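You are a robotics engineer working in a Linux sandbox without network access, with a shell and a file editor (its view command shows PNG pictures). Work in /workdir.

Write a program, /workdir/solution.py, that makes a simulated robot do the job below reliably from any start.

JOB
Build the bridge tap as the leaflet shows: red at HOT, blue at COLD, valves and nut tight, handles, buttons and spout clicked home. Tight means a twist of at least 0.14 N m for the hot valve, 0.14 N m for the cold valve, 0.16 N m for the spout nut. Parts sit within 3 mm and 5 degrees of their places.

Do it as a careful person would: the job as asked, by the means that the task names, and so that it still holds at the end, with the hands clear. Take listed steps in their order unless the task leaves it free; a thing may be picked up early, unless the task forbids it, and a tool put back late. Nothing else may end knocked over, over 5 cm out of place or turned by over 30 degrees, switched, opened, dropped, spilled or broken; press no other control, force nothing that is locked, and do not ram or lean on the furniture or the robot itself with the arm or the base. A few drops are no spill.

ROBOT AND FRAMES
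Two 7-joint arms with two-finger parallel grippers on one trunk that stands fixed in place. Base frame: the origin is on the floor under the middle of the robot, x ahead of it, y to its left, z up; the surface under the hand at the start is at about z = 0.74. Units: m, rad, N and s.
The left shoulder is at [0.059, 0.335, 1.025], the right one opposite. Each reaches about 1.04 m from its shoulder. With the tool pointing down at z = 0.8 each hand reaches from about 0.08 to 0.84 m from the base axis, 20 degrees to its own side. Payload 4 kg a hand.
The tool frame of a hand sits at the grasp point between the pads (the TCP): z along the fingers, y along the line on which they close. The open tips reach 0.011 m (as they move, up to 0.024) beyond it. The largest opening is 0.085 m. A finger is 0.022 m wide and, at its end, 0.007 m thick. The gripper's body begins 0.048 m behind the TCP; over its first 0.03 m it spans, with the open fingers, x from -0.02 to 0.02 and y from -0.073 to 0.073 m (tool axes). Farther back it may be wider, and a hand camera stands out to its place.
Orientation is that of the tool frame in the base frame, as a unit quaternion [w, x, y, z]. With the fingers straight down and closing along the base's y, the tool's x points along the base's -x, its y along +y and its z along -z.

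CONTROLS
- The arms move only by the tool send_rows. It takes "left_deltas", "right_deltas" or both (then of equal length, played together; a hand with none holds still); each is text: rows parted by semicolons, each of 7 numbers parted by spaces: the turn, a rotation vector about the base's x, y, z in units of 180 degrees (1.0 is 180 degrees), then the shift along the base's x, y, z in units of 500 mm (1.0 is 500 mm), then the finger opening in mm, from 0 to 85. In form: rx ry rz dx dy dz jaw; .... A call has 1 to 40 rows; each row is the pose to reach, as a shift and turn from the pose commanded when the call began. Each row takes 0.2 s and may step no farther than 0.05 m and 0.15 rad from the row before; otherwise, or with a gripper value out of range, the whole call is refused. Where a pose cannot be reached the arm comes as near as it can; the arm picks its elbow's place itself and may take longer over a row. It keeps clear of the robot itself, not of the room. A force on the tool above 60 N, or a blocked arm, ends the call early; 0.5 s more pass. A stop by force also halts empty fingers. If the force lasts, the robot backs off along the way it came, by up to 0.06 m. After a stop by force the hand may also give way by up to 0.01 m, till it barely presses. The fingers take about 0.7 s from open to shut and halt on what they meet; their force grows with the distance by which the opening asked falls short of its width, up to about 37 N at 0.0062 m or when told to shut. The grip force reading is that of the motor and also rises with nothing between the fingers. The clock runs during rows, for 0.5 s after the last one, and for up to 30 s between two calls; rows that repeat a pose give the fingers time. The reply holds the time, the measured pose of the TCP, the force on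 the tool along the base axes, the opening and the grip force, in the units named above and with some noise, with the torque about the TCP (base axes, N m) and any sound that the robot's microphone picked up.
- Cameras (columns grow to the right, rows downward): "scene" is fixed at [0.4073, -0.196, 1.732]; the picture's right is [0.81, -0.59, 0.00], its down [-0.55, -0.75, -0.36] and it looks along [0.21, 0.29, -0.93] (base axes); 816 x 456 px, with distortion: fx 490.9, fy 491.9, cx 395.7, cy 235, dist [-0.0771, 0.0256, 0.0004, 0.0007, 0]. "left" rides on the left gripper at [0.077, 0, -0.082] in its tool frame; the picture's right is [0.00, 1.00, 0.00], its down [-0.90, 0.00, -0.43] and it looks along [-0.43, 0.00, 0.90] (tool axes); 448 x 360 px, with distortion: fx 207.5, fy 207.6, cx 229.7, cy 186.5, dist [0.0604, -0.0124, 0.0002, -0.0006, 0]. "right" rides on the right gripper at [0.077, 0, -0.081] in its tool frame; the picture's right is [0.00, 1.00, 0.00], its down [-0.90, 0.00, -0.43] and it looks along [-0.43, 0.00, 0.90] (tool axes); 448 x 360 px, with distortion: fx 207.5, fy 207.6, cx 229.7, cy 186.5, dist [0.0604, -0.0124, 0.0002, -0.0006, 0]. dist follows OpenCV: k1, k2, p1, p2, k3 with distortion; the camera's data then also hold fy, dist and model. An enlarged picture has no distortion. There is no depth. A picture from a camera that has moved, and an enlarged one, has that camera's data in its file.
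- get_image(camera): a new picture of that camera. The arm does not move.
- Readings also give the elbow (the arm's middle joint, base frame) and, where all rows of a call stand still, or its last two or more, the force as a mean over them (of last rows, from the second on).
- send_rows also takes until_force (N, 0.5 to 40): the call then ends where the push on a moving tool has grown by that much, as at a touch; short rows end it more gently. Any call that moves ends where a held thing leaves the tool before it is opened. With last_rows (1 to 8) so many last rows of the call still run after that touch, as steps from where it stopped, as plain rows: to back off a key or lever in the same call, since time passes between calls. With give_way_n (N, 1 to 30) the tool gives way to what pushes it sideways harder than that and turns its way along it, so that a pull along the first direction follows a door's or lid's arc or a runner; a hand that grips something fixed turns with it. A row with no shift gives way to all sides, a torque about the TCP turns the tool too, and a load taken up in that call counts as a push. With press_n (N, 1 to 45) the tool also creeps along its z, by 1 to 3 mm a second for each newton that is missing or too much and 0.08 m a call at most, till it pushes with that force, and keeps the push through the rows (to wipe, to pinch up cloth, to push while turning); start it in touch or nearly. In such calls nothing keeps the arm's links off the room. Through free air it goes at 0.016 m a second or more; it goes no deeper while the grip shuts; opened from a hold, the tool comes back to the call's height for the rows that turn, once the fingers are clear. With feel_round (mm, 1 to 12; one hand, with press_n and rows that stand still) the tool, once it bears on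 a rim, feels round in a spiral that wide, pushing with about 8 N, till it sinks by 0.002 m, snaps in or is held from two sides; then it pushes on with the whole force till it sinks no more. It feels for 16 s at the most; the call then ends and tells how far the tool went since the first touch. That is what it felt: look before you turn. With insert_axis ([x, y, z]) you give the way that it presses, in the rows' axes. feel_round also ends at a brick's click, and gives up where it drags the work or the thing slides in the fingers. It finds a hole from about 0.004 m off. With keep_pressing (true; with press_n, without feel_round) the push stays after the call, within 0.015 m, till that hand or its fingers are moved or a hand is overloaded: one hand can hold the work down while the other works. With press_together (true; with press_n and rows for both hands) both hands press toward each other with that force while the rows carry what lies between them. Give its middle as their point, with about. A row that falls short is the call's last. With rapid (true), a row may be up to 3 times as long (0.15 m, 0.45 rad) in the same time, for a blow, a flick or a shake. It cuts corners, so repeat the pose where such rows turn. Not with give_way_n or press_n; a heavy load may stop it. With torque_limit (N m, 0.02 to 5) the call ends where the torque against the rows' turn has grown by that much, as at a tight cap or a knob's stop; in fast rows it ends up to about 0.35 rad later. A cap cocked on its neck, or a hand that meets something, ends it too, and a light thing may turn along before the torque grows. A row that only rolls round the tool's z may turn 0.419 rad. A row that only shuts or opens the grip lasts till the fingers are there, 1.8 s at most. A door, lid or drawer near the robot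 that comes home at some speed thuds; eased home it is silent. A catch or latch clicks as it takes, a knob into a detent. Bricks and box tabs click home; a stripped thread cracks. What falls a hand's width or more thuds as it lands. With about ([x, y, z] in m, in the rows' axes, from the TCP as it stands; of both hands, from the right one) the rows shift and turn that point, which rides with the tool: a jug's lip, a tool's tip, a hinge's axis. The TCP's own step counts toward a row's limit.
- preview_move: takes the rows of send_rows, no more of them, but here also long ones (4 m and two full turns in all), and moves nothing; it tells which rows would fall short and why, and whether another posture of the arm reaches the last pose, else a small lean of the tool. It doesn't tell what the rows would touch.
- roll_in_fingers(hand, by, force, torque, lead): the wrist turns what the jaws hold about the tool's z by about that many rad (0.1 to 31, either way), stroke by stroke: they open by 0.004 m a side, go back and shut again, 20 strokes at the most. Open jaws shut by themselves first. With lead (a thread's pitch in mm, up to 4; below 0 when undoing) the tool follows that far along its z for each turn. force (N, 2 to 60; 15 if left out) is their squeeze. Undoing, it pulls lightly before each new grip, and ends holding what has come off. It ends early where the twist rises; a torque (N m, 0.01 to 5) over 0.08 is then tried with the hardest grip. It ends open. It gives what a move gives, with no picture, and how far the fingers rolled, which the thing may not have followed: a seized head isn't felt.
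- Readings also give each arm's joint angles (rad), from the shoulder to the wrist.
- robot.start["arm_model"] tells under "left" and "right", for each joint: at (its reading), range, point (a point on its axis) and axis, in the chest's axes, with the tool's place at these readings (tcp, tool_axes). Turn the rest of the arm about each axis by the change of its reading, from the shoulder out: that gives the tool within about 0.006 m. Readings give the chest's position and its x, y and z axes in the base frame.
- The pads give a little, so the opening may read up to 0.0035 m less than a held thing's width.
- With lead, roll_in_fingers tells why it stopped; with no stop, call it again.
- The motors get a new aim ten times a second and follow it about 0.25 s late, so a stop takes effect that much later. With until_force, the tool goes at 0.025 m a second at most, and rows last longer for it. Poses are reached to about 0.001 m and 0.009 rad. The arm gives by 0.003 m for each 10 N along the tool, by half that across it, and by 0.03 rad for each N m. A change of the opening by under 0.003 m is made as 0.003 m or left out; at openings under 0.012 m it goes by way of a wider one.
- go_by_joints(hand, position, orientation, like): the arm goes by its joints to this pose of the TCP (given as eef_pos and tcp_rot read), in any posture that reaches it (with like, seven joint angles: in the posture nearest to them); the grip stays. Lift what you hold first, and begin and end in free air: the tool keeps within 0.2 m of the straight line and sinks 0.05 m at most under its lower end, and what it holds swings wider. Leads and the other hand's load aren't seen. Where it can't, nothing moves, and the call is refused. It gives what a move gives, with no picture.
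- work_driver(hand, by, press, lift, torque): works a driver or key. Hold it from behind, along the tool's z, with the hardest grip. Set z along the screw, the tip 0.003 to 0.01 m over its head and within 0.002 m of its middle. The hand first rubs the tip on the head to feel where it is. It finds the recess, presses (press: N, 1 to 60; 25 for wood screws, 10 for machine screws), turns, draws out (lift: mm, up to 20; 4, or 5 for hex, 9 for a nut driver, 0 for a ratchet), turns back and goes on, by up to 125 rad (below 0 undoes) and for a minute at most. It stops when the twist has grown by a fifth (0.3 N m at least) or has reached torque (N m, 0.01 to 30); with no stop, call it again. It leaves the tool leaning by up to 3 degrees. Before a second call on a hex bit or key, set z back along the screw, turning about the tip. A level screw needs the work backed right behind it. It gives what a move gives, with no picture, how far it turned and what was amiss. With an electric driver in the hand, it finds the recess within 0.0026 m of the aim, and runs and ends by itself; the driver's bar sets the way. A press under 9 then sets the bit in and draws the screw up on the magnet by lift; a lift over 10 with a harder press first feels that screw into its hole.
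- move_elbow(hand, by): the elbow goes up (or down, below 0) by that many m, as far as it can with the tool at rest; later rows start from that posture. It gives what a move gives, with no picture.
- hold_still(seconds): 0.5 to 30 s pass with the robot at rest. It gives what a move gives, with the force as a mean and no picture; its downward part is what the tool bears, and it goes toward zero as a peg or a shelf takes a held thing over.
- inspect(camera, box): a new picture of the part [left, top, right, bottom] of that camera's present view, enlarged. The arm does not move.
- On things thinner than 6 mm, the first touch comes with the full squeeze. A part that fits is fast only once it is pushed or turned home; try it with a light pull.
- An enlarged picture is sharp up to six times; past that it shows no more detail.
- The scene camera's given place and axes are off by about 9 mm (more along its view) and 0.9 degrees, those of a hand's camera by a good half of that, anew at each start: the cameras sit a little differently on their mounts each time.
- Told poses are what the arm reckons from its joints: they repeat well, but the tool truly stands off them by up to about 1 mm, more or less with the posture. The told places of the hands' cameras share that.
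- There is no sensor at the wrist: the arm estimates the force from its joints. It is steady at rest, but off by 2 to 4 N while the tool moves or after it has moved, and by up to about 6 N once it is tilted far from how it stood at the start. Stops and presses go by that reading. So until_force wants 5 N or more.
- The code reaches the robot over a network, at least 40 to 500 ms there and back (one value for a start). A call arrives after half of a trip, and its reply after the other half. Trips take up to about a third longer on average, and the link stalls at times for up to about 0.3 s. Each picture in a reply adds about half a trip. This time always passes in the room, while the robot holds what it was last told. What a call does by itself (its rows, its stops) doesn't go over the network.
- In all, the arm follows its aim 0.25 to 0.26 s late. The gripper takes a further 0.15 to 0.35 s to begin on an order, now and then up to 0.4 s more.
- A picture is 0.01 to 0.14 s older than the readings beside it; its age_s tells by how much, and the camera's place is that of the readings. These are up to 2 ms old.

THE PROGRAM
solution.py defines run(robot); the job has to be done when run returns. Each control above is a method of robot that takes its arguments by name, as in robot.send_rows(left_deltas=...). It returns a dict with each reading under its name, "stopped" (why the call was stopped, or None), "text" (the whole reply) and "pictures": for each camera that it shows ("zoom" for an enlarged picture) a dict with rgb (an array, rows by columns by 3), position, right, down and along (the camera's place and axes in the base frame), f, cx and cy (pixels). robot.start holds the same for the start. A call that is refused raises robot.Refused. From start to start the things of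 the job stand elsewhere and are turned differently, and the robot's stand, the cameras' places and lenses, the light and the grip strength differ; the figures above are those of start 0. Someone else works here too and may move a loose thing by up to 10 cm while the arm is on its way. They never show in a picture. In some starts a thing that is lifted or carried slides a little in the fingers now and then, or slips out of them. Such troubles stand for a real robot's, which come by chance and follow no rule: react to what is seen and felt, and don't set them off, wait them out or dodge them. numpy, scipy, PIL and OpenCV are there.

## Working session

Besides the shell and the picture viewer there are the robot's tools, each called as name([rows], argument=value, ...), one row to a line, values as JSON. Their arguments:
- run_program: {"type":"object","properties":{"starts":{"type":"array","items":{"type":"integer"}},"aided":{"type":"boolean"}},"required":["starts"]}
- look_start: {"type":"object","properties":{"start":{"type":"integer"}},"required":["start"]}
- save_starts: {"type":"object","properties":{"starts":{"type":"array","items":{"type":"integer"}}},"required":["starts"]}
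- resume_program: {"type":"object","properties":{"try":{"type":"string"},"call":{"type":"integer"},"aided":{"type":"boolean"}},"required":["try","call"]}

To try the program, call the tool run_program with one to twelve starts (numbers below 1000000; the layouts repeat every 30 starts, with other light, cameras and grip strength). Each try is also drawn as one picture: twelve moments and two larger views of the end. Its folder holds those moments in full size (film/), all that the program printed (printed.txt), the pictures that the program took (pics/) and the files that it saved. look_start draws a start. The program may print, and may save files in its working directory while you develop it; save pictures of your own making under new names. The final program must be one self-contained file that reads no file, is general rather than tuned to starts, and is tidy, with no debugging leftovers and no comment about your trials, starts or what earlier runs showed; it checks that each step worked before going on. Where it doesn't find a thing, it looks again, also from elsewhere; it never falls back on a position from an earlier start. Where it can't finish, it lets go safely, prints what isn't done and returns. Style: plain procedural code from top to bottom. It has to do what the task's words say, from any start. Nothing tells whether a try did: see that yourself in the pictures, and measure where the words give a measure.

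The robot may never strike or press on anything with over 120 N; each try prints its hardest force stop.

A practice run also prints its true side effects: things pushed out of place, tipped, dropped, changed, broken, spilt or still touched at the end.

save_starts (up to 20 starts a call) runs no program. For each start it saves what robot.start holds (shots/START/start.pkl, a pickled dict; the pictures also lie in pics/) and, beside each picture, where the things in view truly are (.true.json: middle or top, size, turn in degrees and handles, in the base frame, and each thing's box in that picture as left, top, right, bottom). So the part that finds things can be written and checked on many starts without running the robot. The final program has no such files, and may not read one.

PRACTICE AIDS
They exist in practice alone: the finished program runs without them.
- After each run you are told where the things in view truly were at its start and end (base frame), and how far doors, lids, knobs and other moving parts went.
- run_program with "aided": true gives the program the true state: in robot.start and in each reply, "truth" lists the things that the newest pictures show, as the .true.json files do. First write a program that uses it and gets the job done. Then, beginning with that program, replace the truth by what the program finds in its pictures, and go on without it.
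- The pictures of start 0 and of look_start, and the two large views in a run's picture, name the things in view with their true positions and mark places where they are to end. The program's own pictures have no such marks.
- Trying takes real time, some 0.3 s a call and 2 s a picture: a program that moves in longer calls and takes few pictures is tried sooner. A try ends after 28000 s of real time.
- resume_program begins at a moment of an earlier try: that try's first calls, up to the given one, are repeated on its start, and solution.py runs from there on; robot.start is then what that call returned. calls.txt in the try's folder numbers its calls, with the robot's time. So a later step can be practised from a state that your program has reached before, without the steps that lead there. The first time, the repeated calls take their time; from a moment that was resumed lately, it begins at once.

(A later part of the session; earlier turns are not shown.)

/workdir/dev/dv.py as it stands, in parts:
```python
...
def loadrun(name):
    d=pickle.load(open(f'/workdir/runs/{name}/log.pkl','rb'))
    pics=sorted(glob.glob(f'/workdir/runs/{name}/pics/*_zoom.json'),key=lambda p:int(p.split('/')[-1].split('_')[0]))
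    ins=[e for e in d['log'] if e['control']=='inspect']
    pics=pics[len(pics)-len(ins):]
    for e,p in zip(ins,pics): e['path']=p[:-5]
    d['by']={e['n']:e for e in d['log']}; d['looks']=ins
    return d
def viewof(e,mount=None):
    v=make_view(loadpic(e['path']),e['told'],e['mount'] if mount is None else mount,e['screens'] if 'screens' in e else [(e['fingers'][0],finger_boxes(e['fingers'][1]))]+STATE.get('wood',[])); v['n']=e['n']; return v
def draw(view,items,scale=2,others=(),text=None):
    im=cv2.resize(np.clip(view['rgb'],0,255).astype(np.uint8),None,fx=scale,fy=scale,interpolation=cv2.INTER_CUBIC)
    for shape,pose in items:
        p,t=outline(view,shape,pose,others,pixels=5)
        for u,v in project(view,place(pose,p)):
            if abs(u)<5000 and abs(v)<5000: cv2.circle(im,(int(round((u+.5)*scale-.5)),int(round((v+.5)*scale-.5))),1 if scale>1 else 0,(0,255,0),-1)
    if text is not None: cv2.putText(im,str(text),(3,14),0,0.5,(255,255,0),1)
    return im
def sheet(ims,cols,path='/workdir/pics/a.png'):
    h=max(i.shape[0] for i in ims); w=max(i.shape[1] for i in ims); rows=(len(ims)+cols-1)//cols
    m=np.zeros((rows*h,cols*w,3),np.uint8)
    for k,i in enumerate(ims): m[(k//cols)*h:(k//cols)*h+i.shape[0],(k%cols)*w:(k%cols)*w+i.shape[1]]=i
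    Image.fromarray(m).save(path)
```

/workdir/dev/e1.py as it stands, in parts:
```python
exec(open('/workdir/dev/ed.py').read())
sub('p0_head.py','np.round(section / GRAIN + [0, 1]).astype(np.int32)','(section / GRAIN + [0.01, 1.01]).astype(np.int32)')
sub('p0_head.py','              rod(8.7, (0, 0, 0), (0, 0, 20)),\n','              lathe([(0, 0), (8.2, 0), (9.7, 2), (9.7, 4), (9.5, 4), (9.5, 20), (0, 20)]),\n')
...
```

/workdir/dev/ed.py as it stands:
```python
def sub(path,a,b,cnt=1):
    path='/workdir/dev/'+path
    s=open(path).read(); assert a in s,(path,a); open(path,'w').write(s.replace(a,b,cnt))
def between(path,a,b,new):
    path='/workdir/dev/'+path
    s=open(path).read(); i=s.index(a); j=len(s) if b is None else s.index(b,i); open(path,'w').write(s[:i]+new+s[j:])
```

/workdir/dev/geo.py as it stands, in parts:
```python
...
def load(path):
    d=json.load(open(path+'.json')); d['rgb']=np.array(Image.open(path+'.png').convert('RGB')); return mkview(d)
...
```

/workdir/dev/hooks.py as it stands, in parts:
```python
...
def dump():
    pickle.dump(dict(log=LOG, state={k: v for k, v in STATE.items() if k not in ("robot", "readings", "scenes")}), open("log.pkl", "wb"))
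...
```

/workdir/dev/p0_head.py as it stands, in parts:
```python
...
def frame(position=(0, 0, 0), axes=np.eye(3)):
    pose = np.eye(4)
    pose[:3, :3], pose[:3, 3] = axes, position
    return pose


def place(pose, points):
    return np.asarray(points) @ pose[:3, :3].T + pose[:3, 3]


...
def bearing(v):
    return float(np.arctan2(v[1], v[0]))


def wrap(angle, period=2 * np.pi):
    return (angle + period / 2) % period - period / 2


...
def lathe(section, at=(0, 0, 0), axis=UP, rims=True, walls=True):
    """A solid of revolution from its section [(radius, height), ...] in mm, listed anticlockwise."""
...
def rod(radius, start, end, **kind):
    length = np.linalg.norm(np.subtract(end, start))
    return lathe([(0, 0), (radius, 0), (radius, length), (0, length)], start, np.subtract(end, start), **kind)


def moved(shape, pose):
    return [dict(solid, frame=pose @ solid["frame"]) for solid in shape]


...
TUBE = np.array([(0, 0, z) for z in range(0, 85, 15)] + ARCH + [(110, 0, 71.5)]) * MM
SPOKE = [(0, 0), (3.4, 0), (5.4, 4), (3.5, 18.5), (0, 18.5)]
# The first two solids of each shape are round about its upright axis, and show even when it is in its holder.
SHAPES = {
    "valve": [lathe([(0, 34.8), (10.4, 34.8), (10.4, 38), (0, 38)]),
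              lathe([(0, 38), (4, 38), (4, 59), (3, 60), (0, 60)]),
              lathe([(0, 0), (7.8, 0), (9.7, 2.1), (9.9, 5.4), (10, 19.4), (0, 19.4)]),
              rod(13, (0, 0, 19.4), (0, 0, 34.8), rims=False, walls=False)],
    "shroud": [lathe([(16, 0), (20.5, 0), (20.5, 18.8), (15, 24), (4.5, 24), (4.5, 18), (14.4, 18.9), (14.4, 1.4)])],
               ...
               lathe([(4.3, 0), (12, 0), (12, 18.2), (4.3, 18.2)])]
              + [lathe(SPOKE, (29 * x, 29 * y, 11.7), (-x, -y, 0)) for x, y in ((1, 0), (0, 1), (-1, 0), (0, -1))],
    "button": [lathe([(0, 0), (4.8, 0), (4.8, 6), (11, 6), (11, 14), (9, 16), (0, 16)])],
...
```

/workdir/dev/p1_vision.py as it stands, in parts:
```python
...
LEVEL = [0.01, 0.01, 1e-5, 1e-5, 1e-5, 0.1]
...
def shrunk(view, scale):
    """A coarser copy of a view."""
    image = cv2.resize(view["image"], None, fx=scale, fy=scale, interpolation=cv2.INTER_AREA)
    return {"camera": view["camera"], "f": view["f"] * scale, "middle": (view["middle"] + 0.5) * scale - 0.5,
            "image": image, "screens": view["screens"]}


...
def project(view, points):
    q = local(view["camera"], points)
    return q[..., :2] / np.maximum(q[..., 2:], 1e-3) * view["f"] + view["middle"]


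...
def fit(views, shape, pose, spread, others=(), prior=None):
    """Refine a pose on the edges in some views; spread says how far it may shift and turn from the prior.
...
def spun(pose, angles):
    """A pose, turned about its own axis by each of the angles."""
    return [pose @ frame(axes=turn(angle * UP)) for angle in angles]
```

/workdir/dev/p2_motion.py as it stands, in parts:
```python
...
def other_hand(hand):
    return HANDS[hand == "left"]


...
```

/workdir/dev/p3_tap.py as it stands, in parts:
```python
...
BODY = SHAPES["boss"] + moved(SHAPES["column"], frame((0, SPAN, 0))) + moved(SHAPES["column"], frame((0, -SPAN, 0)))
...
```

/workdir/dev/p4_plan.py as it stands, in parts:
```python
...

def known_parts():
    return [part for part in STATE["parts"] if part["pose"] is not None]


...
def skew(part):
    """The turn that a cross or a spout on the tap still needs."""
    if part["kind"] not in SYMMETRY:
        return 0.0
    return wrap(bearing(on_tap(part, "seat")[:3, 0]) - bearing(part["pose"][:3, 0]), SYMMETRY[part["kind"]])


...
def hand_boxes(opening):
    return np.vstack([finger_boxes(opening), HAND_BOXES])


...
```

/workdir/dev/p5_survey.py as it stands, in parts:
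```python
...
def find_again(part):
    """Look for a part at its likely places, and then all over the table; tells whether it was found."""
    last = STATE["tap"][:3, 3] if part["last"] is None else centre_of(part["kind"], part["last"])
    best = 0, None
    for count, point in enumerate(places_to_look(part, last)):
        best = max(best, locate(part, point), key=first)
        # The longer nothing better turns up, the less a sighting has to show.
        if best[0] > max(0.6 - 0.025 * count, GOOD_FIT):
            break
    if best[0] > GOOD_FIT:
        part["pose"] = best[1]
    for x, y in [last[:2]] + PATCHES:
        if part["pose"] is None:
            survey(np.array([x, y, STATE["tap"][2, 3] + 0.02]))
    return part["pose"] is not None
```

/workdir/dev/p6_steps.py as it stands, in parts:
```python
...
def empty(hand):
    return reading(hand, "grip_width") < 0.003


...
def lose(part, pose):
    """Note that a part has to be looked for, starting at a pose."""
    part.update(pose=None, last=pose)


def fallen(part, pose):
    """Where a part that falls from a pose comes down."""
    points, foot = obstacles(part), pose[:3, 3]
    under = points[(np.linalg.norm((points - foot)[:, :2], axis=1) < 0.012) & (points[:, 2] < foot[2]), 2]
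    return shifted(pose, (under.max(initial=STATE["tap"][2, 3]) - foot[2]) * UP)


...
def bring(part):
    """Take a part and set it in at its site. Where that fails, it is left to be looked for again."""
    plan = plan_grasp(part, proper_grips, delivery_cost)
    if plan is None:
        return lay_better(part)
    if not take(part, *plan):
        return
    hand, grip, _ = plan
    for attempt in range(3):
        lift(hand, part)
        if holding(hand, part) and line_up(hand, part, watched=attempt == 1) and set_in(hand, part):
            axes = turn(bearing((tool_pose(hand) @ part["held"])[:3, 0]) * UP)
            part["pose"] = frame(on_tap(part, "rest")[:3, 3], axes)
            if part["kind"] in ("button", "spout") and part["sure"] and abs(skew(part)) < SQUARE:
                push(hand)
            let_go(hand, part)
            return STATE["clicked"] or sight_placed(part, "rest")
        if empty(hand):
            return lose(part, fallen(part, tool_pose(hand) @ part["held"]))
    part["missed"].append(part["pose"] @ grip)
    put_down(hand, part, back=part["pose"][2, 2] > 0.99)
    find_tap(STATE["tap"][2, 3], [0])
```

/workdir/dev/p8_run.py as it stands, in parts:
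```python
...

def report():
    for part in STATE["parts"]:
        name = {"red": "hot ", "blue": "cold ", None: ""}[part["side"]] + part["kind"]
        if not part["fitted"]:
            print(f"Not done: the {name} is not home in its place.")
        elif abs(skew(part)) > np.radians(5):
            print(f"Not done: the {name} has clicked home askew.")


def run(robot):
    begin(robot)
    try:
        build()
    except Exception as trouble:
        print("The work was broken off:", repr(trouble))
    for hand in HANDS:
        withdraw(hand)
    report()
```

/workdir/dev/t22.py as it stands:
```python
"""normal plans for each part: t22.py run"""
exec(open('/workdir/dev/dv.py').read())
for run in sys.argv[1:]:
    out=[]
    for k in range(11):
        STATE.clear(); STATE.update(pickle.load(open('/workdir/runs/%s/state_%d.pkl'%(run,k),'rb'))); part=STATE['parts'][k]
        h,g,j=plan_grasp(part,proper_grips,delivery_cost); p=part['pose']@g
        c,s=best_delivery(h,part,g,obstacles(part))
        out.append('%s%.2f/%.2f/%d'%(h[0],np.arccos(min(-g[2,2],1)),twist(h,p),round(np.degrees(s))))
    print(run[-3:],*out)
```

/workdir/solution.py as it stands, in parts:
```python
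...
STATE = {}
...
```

View /workdir/pics/a.png

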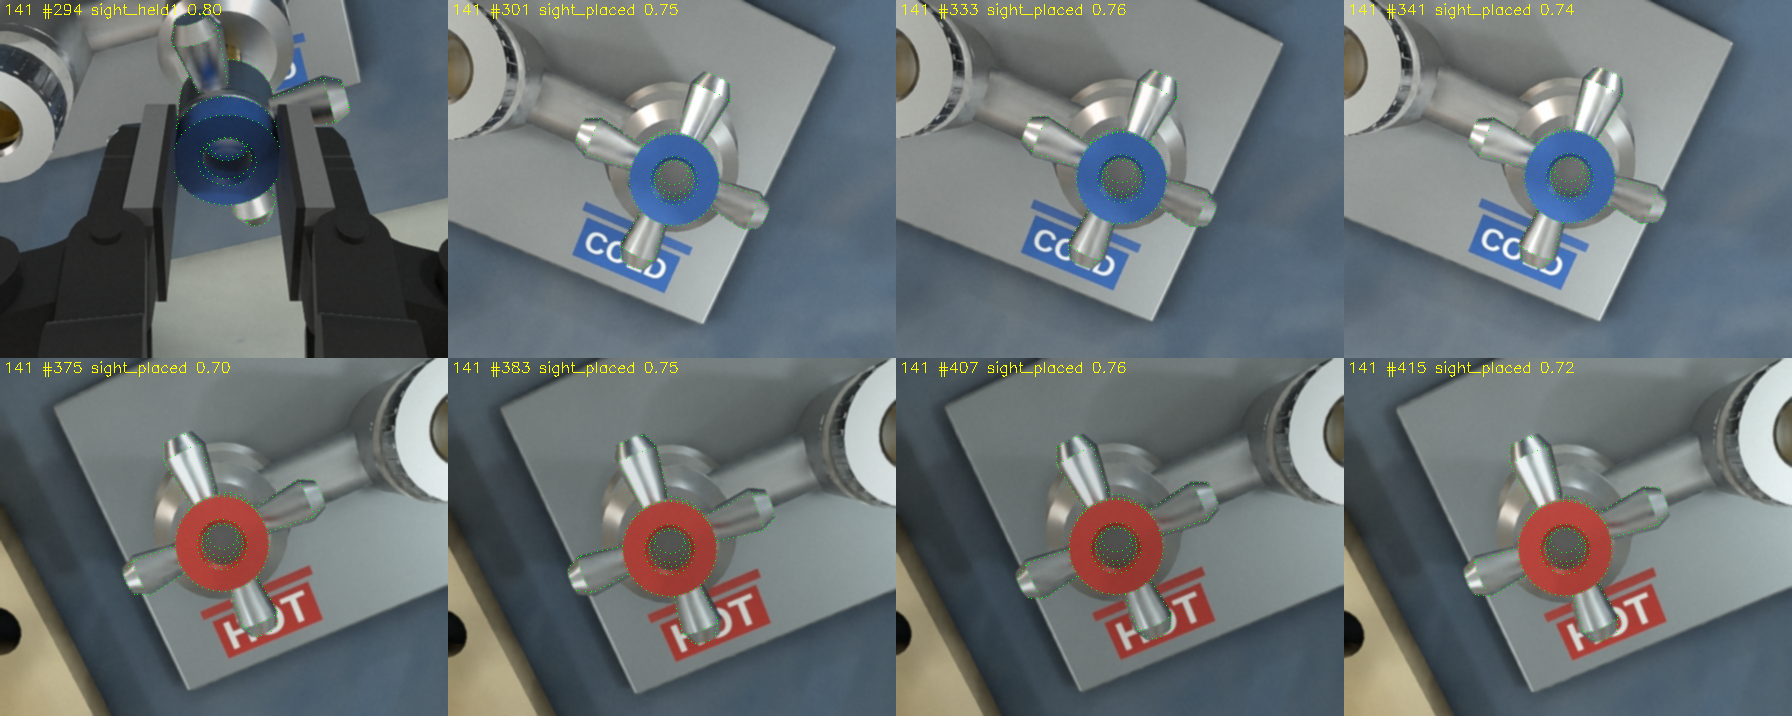

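```bash
cd /workdir && cat > dev/t23.py <<'EOF'
exec(open('/workdir/dev/dv.py').read())
d=loadrun('042_start141'); ims=[]
for n in (341,415):
    e=d['by'][n]; v=viewof(e); t,k,q,p=e['fits'][0]
    im=draw(v,[(SHAPES[k],p)],4); c=(project(v,place(p,[0,0,0.012]))*4).astype(int)
    ims.append(im[max(c[1]-440,0):c[1]+440,max(c[0]-440,0):c[0]+440])
sheet(ims,2)
EOF
python3 dev/t23.py
```

```text
(no output)
```

View /workdir/pics/a.png

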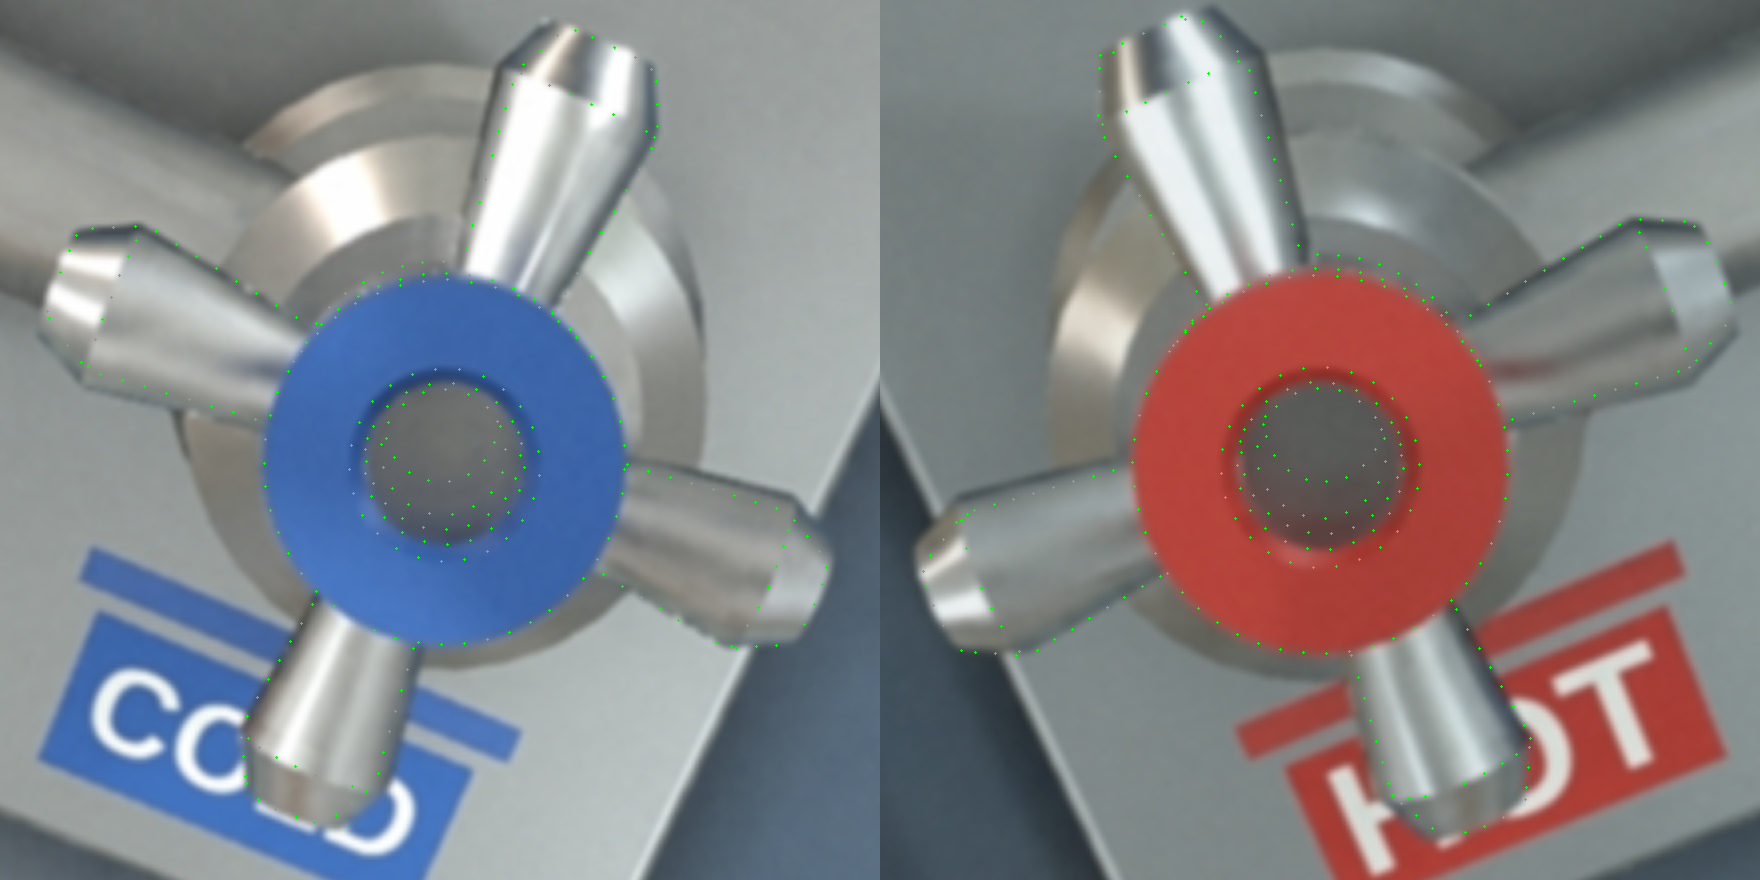

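```bash
cd /workdir && cat > dev/t24.py <<'EOF'
"""handle yaw estimators on logged views"""
exec(open('/workdir/dev/dv.py').read())
import os
def true_yaw(e,p):
    ts=[t for t in e['truth'] or [] if t['name'].endswith('handle')]
    if not ts: return None
    t=min(ts,key=lambda t:np.linalg.norm(np.array(t['centre'][:2])-p[:2,3]))
    return np.radians(t['yaw']) if np.linalg.norm(np.array(t['centre'][:2])-p[:2,3])<0.005 else None
data=[]
for r in sorted(glob.glob('/workdir/runs/02[249]_*')+glob.glob('/workdir/runs/04[02]_*')):
    if not os.path.exists(r+'/log.pkl'): continue
    d=loadrun(os.path.basename(r))
    for e in d['looks']:
        for t,k,q,p in e.get('fits',[]):
            if k=='handle' and t=='sight_placed' and q>0.5 and true_yaw(e,p) is not None:
                data.append((os.path.basename(r),{k:e[k] for k in ('path','told','mount','screens','n','tap')},p,true_yaw(e,p)))
pickle.dump(data,open('/workdir/dev/yawdata.pkl','wb')); print(len(data))
EOF
python3 dev/t24.py && cat > dev/t25.py <<'EOF'
exec(open('/workdir/dev/dv.py').read())
data=pickle.load(open('/workdir/dev/yawdata.pkl','rb'))
H=SHAPES['handle']
def spokes(dr):
    S=[(0,0),(3.4+dr,0),(5.4+dr,4),(3.5+dr,18.5),(0,18.5)]
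    return H[:2]+[lathe(S,(29*x,29*y,11.7),(-x,-y,0)) for x,y in ((1,0),(0,1),(-1,0),(0,-1))]
def yaw(p): return bearing(p[:3,0])
def both(vs,shape,p,a): 
    return yaw(p)+np.mean([wrap(yaw(fit(vs,shape,q,LEVEL)[1])-yaw(p)) for q in spun(p,a)])
W=spokes(0.3); N=spokes(-0.2)
methods={'now':lambda v,p:yaw(p),
 'half':lambda v,p:yaw(fit([shrunk(v,0.5)],H,p,LEVEL)[1]),
 'third':lambda v,p:yaw(fit([shrunk(v,0.33)],H,p,LEVEL)[1]),
 'quarter':lambda v,p:yaw(fit([shrunk(v,0.25)],H,p,LEVEL)[1]),
 'both':lambda v,p:both([v],H,p,[-0.04,0.04]),
 'wide':lambda v,p:yaw(fit([v],W,p,LEVEL)[1]),
 'widehalf':lambda v,p:yaw(fit([shrunk(v,0.5)],W,p,LEVEL)[1]),
 'narrow':lambda v,p:yaw(fit([v],N,p,LEVEL)[1]),
}
errs={k:[] for k in methods}
for r,e,p,ty in data:
    v=viewof(e)
    for k,m in methods.items(): errs[k].append(np.degrees(wrap(m(v,p)-ty,np.pi/2)))
is141=np.array([r.startswith('042') for r,*_ in data])
for k,x in errs.items():
    x=np.array(x); print('%-9s all rms %.2f max %.2f | 141 rms %.2f max %.2f | rest rms %.2f max %.2f'%(k,np.sqrt((x**2).mean()),np.abs(x).max(),np.sqrt((x[is141]**2).mean()),np.abs(x[is141]).max(),np.sqrt((x[~is141]**2).mean()),np.abs(x[~is141]).max()))
EOF
python3 dev/t25.py
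```

```text
Traceback (most recent call last):
  File "/workdir/dev/t24.py", line 16, in <module>
    data.append((os.path.basename(r),{k:e[k] for k in ('path','told','mount','screens','n','tap')},p,true_yaw(e,p)))
                                        ~^^^
KeyError: 'screens'
python3.13: can't open file '/workdir/dev/t25.py': [Errno 2] No such file or directory
```

```bash
cd /workdir && sed -i "s/for k in ('path','told','mount','screens','n','tap')}/for k in ('path','told','mount','screens','fingers','n','tap') if k in e}/" dev/t24.py && python3 dev/t24.py; cat > dev/t25.py <<'EOF'
exec(open('/workdir/dev/dv.py').read())
data=pickle.load(open('/workdir/dev/yawdata.pkl','rb'))
H=SHAPES['handle']
def spokes(dr):
    S=[(0,0),(3.4+dr,0),(5.4+dr,4),(3.5+dr,18.5),(0,18.5)]
    return H[:2]+[lathe(S,(29*x,29*y,11.7),(-x,-y,0)) for x,y in ((1,0),(0,1),(-1,0),(0,-1))]
def yaw(p): return bearing(p[:3,0])
def both(vs,shape,p,a): 
    return yaw(p)+np.mean([wrap(yaw(fit(vs,shape,q,LEVEL)[1])-yaw(p)) for q in spun(p,a)])
W=spokes(0.3); N=spokes(-0.2)
methods={'now':lambda v,p:yaw(p),
 'half':lambda v,p:yaw(fit([shrunk(v,0.5)],H,p,LEVEL)[1]),
 'third':lambda v,p:yaw(fit([shrunk(v,0.33)],H,p,LEVEL)[1]),
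 'quarter':lambda v,p:yaw(fit([shrunk(v,0.25)],H,p,LEVEL)[1]),
 'both':lambda v,p:both([v],H,p,[-0.04,0.04]),
 'wide':lambda v,p:yaw(fit([v],W,p,LEVEL)[1]),
 'widehalf':lambda v,p:yaw(fit([shrunk(v,0.5)],W,p,LEVEL)[1]),
 'narrow':lambda v,p:yaw(fit([v],N,p,LEVEL)[1]),
}
errs={k:[] for k in methods}
for r,e,p,ty in data:
    v=viewof(e)
    for k,m in methods.items(): errs[k].append(np.degrees(wrap(m(v,p)-ty,np.pi/2)))
is141=np.array([r.startswith('042') for r,*_ in data])
for k,x in errs.items():
    x=np.array(x); print('%-9s all rms %.2f max %.2f | 141 rms %.2f max %.2f | rest rms %.2f max %.2f'%(k,np.sqrt((x**2).mean()),np.abs(x).max(),np.sqrt((x[is141]**2).mean()),np.abs(x[is141]).max(),np.sqrt((x[~is141]**2).mean()),np.abs(x[~is141]).max()))
EOF
python3 dev/t25.py
```

```text
147
now       all rms 1.36 max 2.90 | 141 rms 1.63 max 2.36 | rest rms 1.32 max 2.90
half      all rms 1.56 max 2.76 | 141 rms 1.91 max 2.58 | rest rms 1.52 max 2.76
third     all rms 1.79 max 3.11 | 141 rms 2.29 max 3.11 | rest rms 1.71 max 2.65
quarter   all rms 1.87 max 3.23 | 141 rms 2.48 max 3.23 | rest rms 1.79 max 3.21
both      all rms 0.54 max 1.96 | 141 rms 0.63 max 1.20 | rest rms 0.53 max 1.96
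wide      all rms 0.80 max 1.69 | 141 rms 0.95 max 1.57 | rest rms 0.78 max 1.69
widehalf  all rms 1.07 max 2.06 | 141 rms 1.14 max 2.05 | rest rms 1.06 max 2.06
narrow    all rms 1.51 max 2.78 | 141 rms 2.01 max 2.74 | rest rms 1.43 max 2.78
```

```bash
cd /workdir && python3 - <<'EOF'
s=open('dev/t25.py').read()
a=s.index("W=spokes(0.3)"); b=s.index("errs={k")
s=s[:a]+'''def sp(S,L=29,z=11.7): return H[:2]+[lathe(S,(L*x,L*y,z),(-x,-y,0)) for x,y in ((1,0),(0,1),(-1,0),(0,-1))]
shapes={'+.45':spokes(0.45),'+.6':spokes(0.6),'+.75':spokes(0.75),'+.9':spokes(0.9)}
methods={}; Q={}
def mk(k,S):
    def m(v,p):
        q,r,_=fit([v],S,p,LEVEL); Q.setdefault(k,[]).append(q); return yaw(r)
    return m
for k,S in {'now':H,**shapes}.items(): methods[k]=mk(k,S)
for k in ('+.45','+.6'): methods[k+'both']=lambda v,p,S=shapes[k]:both([v],S,p,[-0.03,0.03])
'''+s[b:]+"print({k:round(np.mean(q),3) for k,q in Q.items()})\n"
open('dev/t26.py','w').write(s)
EOF
python3 dev/t26.py
```

```text
now       all rms 1.42 max 2.89 | 141 rms 1.68 max 2.35 | rest rms 1.38 max 2.89
+.45      all rms 0.48 max 1.44 | 141 rms 0.59 max 1.11 | rest rms 0.47 max 1.44
+.6       all rms 0.40 max 1.20 | 141 rms 0.52 max 0.91 | rest rms 0.38 max 1.20
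+.75      all rms 0.44 max 1.46 | 141 rms 0.56 max 1.03 | rest rms 0.43 max 1.46
+.9       all rms 0.81 max 2.23 | 141 rms 0.88 max 1.70 | rest rms 0.81 max 2.23
+.45both  all rms 1.02 max 2.79 | 141 rms 1.10 max 2.13 | rest rms 1.01 max 2.79
+.6both   all rms 1.18 max 2.90 | 141 rms 1.29 max 2.15 | rest rms 1.17 max 2.90
{'now': np.float64(0.713), '+.45': np.float64(0.744), '+.6': np.float64(0.758), '+.75': np.float64(0.68), '+.9': np.float64(0.621)}
```

```bash
cd /workdir && sed -e "s/t=='sight_placed' and/t in ('close_look','find_turn','sight_held1') and/" -e "s/yawdata.pkl/yawdata2.pkl/" -e "s/data.append((os.path.basename(r),/data.append((t,/" dev/t24.py > dev/t24b.py && python3 dev/t24b.py && cat > dev/t27.py <<'EOF'
exec(open('/workdir/dev/dv.py').read())
d1=[('placed',)+x[1:] for x in pickle.load(open('/workdir/dev/yawdata.pkl','rb'))][::2]
d2=pickle.load(open('/workdir/dev/yawdata2.pkl','rb'))[::2]
data=[(t,viewof(e),p,ty) for t,e,p,ty in d1+d2]
H=SHAPES['handle']
def sp(r0=4,r1=6,r2=4.1,c=4,L=29,z=11.7): 
    S=[(0,0),(r0,0),(r1,c),(r2,L-10.5),(0,L-10.5)]
    return H[:2]+[lathe(S,(L*x,L*y,z),(-x,-y,0)) for x,y in ((1,0),(0,1),(-1,0),(0,-1))]
def test(name,S):
    out={}
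    for t,v,p,ty in data:
        q,r,_=fit([v],S,p,LEVEL if t!='sight_held1' else [0.002]*3+[0.1]*3)
        out.setdefault(t,[]).append((q,np.degrees(wrap(bearing(r[:3,0])-ty,np.pi/2))))
    print('%-22s'%name,' | '.join('%s q%.3f e%.2f m%.1f'%(t[:7],np.mean(x,0)[0],np.sqrt(np.mean(np.array(x)[:,1]**2)),np.abs(np.array(x)[:,1]).max()) for t,x in out.items()),flush=True)
test('old',H)
for kw in ({},dict(r1=5.9,r0=3.9,r2=4),dict(r2=3.8),dict(r2=4.4),dict(r0=3.7),dict(r0=4.3),dict(L=29.3),dict(L=28.7),dict(z=12.2),dict(z=11.2),dict(c=4.4),dict(c=3.6)): test(str(list(kw.items()))[:22],sp(**kw))
EOF
python3 dev/t27.py
```

```text
225
old                    placed q0.708 e1.44 m2.9 | find_tu q0.737 e1.41 m2.2 | close_l q0.744 e0.82 m2.1 | sight_h q0.807 e0.64 m1.6
[]                     placed q0.754 e0.43 m1.2 | find_tu q0.722 e0.44 m1.3 | close_l q0.695 e0.41 m0.9 | sight_h q0.761 e0.47 m1.1
[('r1', 5.9), ('r0', 3 placed q0.763 e0.46 m1.3 | find_tu q0.738 e0.39 m1.0 | close_l q0.691 e0.47 m1.3 | sight_h q0.769 e0.44 m1.0
[('r2', 3.8)]          placed q0.742 e0.46 m1.3 | find_tu q0.727 e0.50 m1.4 | close_l q0.687 e0.46 m1.1 | sight_h q0.765 e0.49 m1.1
[('r2', 4.4)]          placed q0.709 e0.44 m1.3 | find_tu q0.669 e0.53 m1.1 | close_l q0.693 e0.37 m0.8 | sight_h q0.754 e0.49 m1.2
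[('r0', 3.7)]          placed q0.760 e0.43 m1.2 | find_tu q0.721 e0.41 m1.1 | close_l q0.697 e0.49 m1.1 | sight_h q0.764 e0.45 m1.0
[('r0', 4.3)]          placed q0.722 e0.45 m1.3 | find_tu q0.701 e0.57 m2.1 | close_l q0.683 e0.39 m0.9 | sight_h q0.750 e0.47 m1.2
[('L', 29.3)]          placed q0.648 e0.45 m1.2 | find_tu q0.590 e0.48 m1.3 | close_l q0.669 e0.42 m0.9 | sight_h q0.766 e0.47 m1.0
[('L', 28.7)]          placed q0.739 e0.43 m1.2 | find_tu q0.656 e0.36 m0.8 | close_l q0.654 e0.50 m1.4 | sight_h q0.721 e0.44 m1.0
[('z', 12.2)]          placed q0.706 e0.45 m1.3 | find_tu q0.677 e0.45 m1.2 | close_l q0.643 e0.76 m2.0 | sight_h q0.716 e0.74 m1.8
[('z', 11.2)]          placed q0.789 e0.42 m1.2 | find_tu q0.739 e0.39 m1.2 | close_l q0.757 e0.29 m0.6 | sight_h q0.863 e0.43 m0.9
[('c', 4.4)]           placed q0.731 e0.43 m1.3 | find_tu q0.652 e0.36 m0.8 | close_l q0.680 e0.46 m1.2 | sight_h q0.744 e0.46 m1.1
[('c', 3.6)]           placed q0.697 e0.44 m1.2 | find_tu q0.646 e0.42 m1.1 | close_l q0.659 e0.43 m1.0 | sight_h q0.740 e0.46 m1.1
```

```bash
cd /workdir && python3 - <<'EOF'
s=open('dev/t27.py').read()
a=s.index("test('old',H)")
s=s[:a]+'''for kw in (dict(z=11),dict(z=10.7),dict(z=11,r1=5.9,r0=3.9,r2=3.9),dict(z=11,r2=4),dict(z=11,r2=4,r0=3.8,r1=5.95),dict(z=11,r2=3.8)): test(' '.join('%s%s'%x for x in kw.items()),sp(**kw))
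'''
open('dev/t28.py','w').write(s)
EOF
python3 dev/t28.py
```

```text
z11                    placed q0.794 e0.42 m1.2 | find_tu q0.742 e0.38 m1.1 | close_l q0.769 e0.29 m0.5 | sight_h q0.875 e0.42 m0.9
z10.7                  placed q0.794 e0.42 m1.2 | find_tu q0.737 e0.39 m1.0 | close_l q0.775 e0.31 m0.6 | sight_h q0.862 e0.42 m0.9
z11 r15.9 r03.9 r23.9  placed q0.768 e0.47 m1.3 | find_tu q0.740 e0.42 m1.1 | close_l q0.778 e0.34 m0.7 | sight_h q0.868 e0.40 m1.0
z11 r24                placed q0.793 e0.42 m1.2 | find_tu q0.749 e0.40 m1.2 | close_l q0.779 e0.30 m0.6 | sight_h q0.882 e0.42 m0.9
z11 r24 r03.8 r15.95   placed q0.787 e0.44 m1.2 | find_tu q0.741 e0.40 m1.1 | close_l q0.771 e0.32 m0.6 | sight_h q0.869 e0.40 m0.9
z11 r23.8              placed q0.782 e0.44 m1.3 | find_tu q0.745 e0.45 m1.4 | close_l q0.787 e0.32 m0.6 | sight_h q0.877 e0.42 m0.9
```

```bash
cd /workdir && python3 - <<'EOF'
import sys; sys.path.insert(0, "dev")
from ed import sub
sub("p0_head.py","SPOKE = [(0, 0), (3.4, 0), (5.4, 4), (3.5, 18.5), (0, 18.5)]","SPOKE = [(0, 0), (4, 0), (6, 4), (4, 18.5), (0, 18.5)]")
sub("p0_head.py","(29 * x, 29 * y, 11.7)","(29 * x, 29 * y, 11)")
EOF
cat > dev/t29.py <<'EOF'
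"""spout shape scan"""
exec(open('/workdir/dev/dv.py').read())
import os
if not os.path.exists('/workdir/dev/spoutdata.pkl'):
    data=[]
    for r in sorted(glob.glob('/workdir/runs/02[49]_*')+glob.glob('/workdir/runs/04[02]_*')):
        d=loadrun(os.path.basename(r)); L=d['looks']
        for i,e in enumerate(L):
            for t,k,q,p in e.get('fits',[]):
                ts=[x for x in e['truth'] or [] if x['name']=='swivel spout']
                if k=='spout' and q>0.6 and ts and t in('sight_placed','sight_held1','close_look'):
                    es=[L[i-1],e] if t=='sight_placed' else [e] if t=='close_look' else [e,L[i+1]]
                    scr=[]
                    if t=='sight_held1':
                        h=other_hand(e['hand']); rp=e['reply']
                        tool=frame(rp[h+'_eef_pos'],Rotation.from_quat(np.roll(rp[h+'_tcp_rot'],-1)).as_matrix()); scr=[(tool,hand_boxes(0.018))]
                    data.append((t,[dict({k:x[k] for k in ('path','told','mount','n')},screens=scr+x['screens']) for x in es],p,ts[0],e['tap']))
    pickle.dump(data,open('/workdir/dev/spoutdata.pkl','wb'))
data=[(t,[viewof(e) for e in es],p,tr,tap) for t,es,p,tr,tap in pickle.load(open('/workdir/dev/spoutdata.pkl','rb'))]
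print(len(data))
def sp(r=8.8,R=55,h=89.3,rn=10.6,zn=71.5,top=None,rc=12.5,rs=8.9):
    A=[(R-R*np.cos(a),0,h+R*np.sin(a)) for a in np.linspace(0,np.pi,11)]
    return [lathe([(0,30),(rc,30),(rc,33.9),(r,35.8),(0,35.8)]),rod(r,(0,0,35.8),A[0],rims=False),lathe([(0,0),(7,0),(rs,1.5),(rs,30),(0,30)]),
            rod(rn,(2*R,0,zn),(2*R,0,top or h))]+[rod(r,a,b,rims=False) for a,b in zip(A,A[1:])]
def test(name,S):
    out={}
    for t,v,p,tr,tap in data:
        oth=[(BODY+moved(SHAPES['nut'],frame((0,0,0.074))),tap)] if t=='sight_placed' else []
        q,r,_=fit(v,S,p,[0.002]*3+[0.1]*3,oth)
        out.setdefault(t,[]).append((q,np.degrees(wrap(bearing(r[:3,0])+np.pi/2-np.radians(tr['yaw']))),np.degrees(np.arccos(min(r[2,2],1)))-tr['tilt']))
    print('%-26s'%name,' | '.join('%s q%.3f yaw %.2f/%.1f tilt %.2f'%(t[:7],np.mean(x,0)[0],np.sqrt(np.mean(np.array(x)[:,1]**2)),np.abs(np.array(x)[:,1]).max(),np.mean(x,0)[2]) for t,x in out.items()),flush=True)
for kw in eval(sys.argv[1]): test(' '.join('%s%s'%x for x in kw.items()),sp(**kw))
EOF
python3 dev/t29.py "[{},dict(r=9),dict(r=9.3),dict(r=9.6),dict(h=90),dict(rn=11),dict(zn=72),dict(rc=13),dict(r=9,h=90,rn=11,zn=72,rs=9)]"
```

```text
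Traceback (most recent call last):
  File "/workdir/dev/t29.py", line 16, in <module>
    tool=frame(rp[h+'_eef_pos'],Rotation.from_quat(np.roll(rp[h+'_tcp_rot'],-1)).as_matrix()); scr=[(tool,hand_boxes(0.018))]
               ~~^^^^^^^^^^^^^^
KeyError: 'right_eef_pos'
```

```bash
cd /workdir && cmp solution.py dev/old/final_a.py && grep -n "SPOKE" dev/p0_head.py && python3 - <<'EOF'
s=open('dev/t29.py').read()
s=s.replace("rp=e['reply']\n","rp=[x['reply'] for x in d['log'] if x['n']<=e['n'] and h+'_eef_pos' in x['reply']][-1]\n")
open('dev/t29.py','w').write(s)
EOF
python3 dev/t29.py "[{},dict(r=9),dict(r=9.3),dict(r=9.6),dict(h=90),dict(rn=11),dict(zn=72),dict(rc=13),dict(r=9,h=90,rn=11,zn=72,rs=9)]"
```

```text
144:SPOKE = [(0, 0), (4, 0), (6, 4), (4, 18.5), (0, 18.5)]
156:              + [lathe(SPOKE, (29 * x, 29 * y, 11), (-x, -y, 0)) for x, y in ((1, 0), (0, 1), (-1, 0), (0, -1))],
48
                           close_l q0.799 yaw 2.43/8.2 tilt 0.02 | sight_h q0.773 yaw 0.50/1.1 tilt 0.23 | sight_p q0.808 yaw 0.36/0.6 tilt 0.44
r9                         close_l q0.813 yaw 2.41/8.2 tilt 0.17 | sight_h q0.755 yaw 0.52/1.0 tilt 0.20 | sight_p q0.782 yaw 0.40/0.7 tilt 0.53
r9.3                       close_l q0.697 yaw 2.47/8.4 tilt 0.57 | sight_h q0.660 yaw 0.54/1.1 tilt 0.25 | sight_p q0.631 yaw 0.44/0.9 tilt 0.60
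r9.6                       close_l q0.566 yaw 2.68/8.6 tilt 1.17 | sight_h q0.592 yaw 0.54/1.0 tilt 0.35 | sight_p q0.535 yaw 0.50/1.2 tilt 0.76
h90                        close_l q0.832 yaw 2.60/8.8 tilt -0.02 | sight_h q0.772 yaw 0.55/1.2 tilt 0.35 | sight_p q0.806 yaw 0.39/0.7 tilt 0.36
rn11                       close_l q0.819 yaw 2.54/8.7 tilt -0.01 | sight_h q0.784 yaw 0.58/1.3 tilt 0.23 | sight_p q0.809 yaw 0.36/0.8 tilt 0.47
zn72                       close_l q0.792 yaw 2.48/8.5 tilt 0.09 | sight_h q0.763 yaw 0.50/1.1 tilt 0.23 | sight_p q0.806 yaw 0.37/0.6 tilt 0.47
rc13                       close_l q0.704 yaw 2.46/8.3 tilt 0.05 | sight_h q0.763 yaw 0.50/1.1 tilt 0.25 | sight_p q0.788 yaw 0.37/0.6 tilt 0.38
r9 h90 rn11 zn72 rs9       close_l q0.818 yaw 2.56/8.8 tilt 0.16 | sight_h q0.764 yaw 0.56/1.1 tilt 0.33 | sight_p q0.780 yaw 0.39/0.9 tilt 0.41
```

```bash
cd /workdir && python3 - <<'EOF'
import sys; sys.path.insert(0, "dev")
from ed import sub, between
sub("p4_plan.py", '''def known_parts():''', '''def name_of(part):
    return {"red": "hot ", "blue": "cold ", None: ""}[part["side"]] + part["kind"]


def known_parts():''')
sub("p6_steps.py", '''        if empty(hand):
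            return lose(part, fallen(''', '''        if empty(hand):
            print(f"The {name_of(part)} has slipped out of the fingers.")
            return lose(part, fallen(''')
sub("p5_survey.py", '''tells whether it was found."""
    last =''', '''tells whether it was found."""
    print(f"Looking for the {name_of(part)} again.")
    last =''')
between("p8_run.py", "def report():", "def run(robot):", '''def report():
    faults = []
    for part in STATE["parts"]:
        if not part["fitted"]:
            faults.append(f"Not done: the {name_of(part)} is not home in its place.")
        elif abs(skew(part)) > np.radians(5):
            faults.append(f"Not done: the {name_of(part)} has clicked home askew.")
    print("\\n".join(faults) or "The tap is built: valves and nut tight; handles, buttons and spout clicked home.")


''')
EOF
dev/build.sh && python3 dev/lint.py && python3 dev/t22.py 028_start126 029_start24 && cp solution.py dev/old/final_b.py
```

```text
1859 solution.py
unused top: ['run']
long: []
count >120: 0
126 l0.00/-0.01/345 l0.12/0.02/345 l0.12/0.12/330 l0.00/0.11/330 l0.00/0.09/330 r0.00/-0.02/15 r0.00/0.03/0 r0.12/0.40/90 l0.12/0.50/315 l0.06/-0.04/345 r0.80/0.00/0
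t24 l0.00/-0.01/345 l0.12/0.02/345 l0.12/0.12/330 l0.00/0.10/330 l0.00/0.09/330 r0.00/-0.03/15 r0.00/0.28/0 r0.12/0.39/90 l0.12/0.49/315 l0.06/-0.05/345 r0.80/-0.01/0
```

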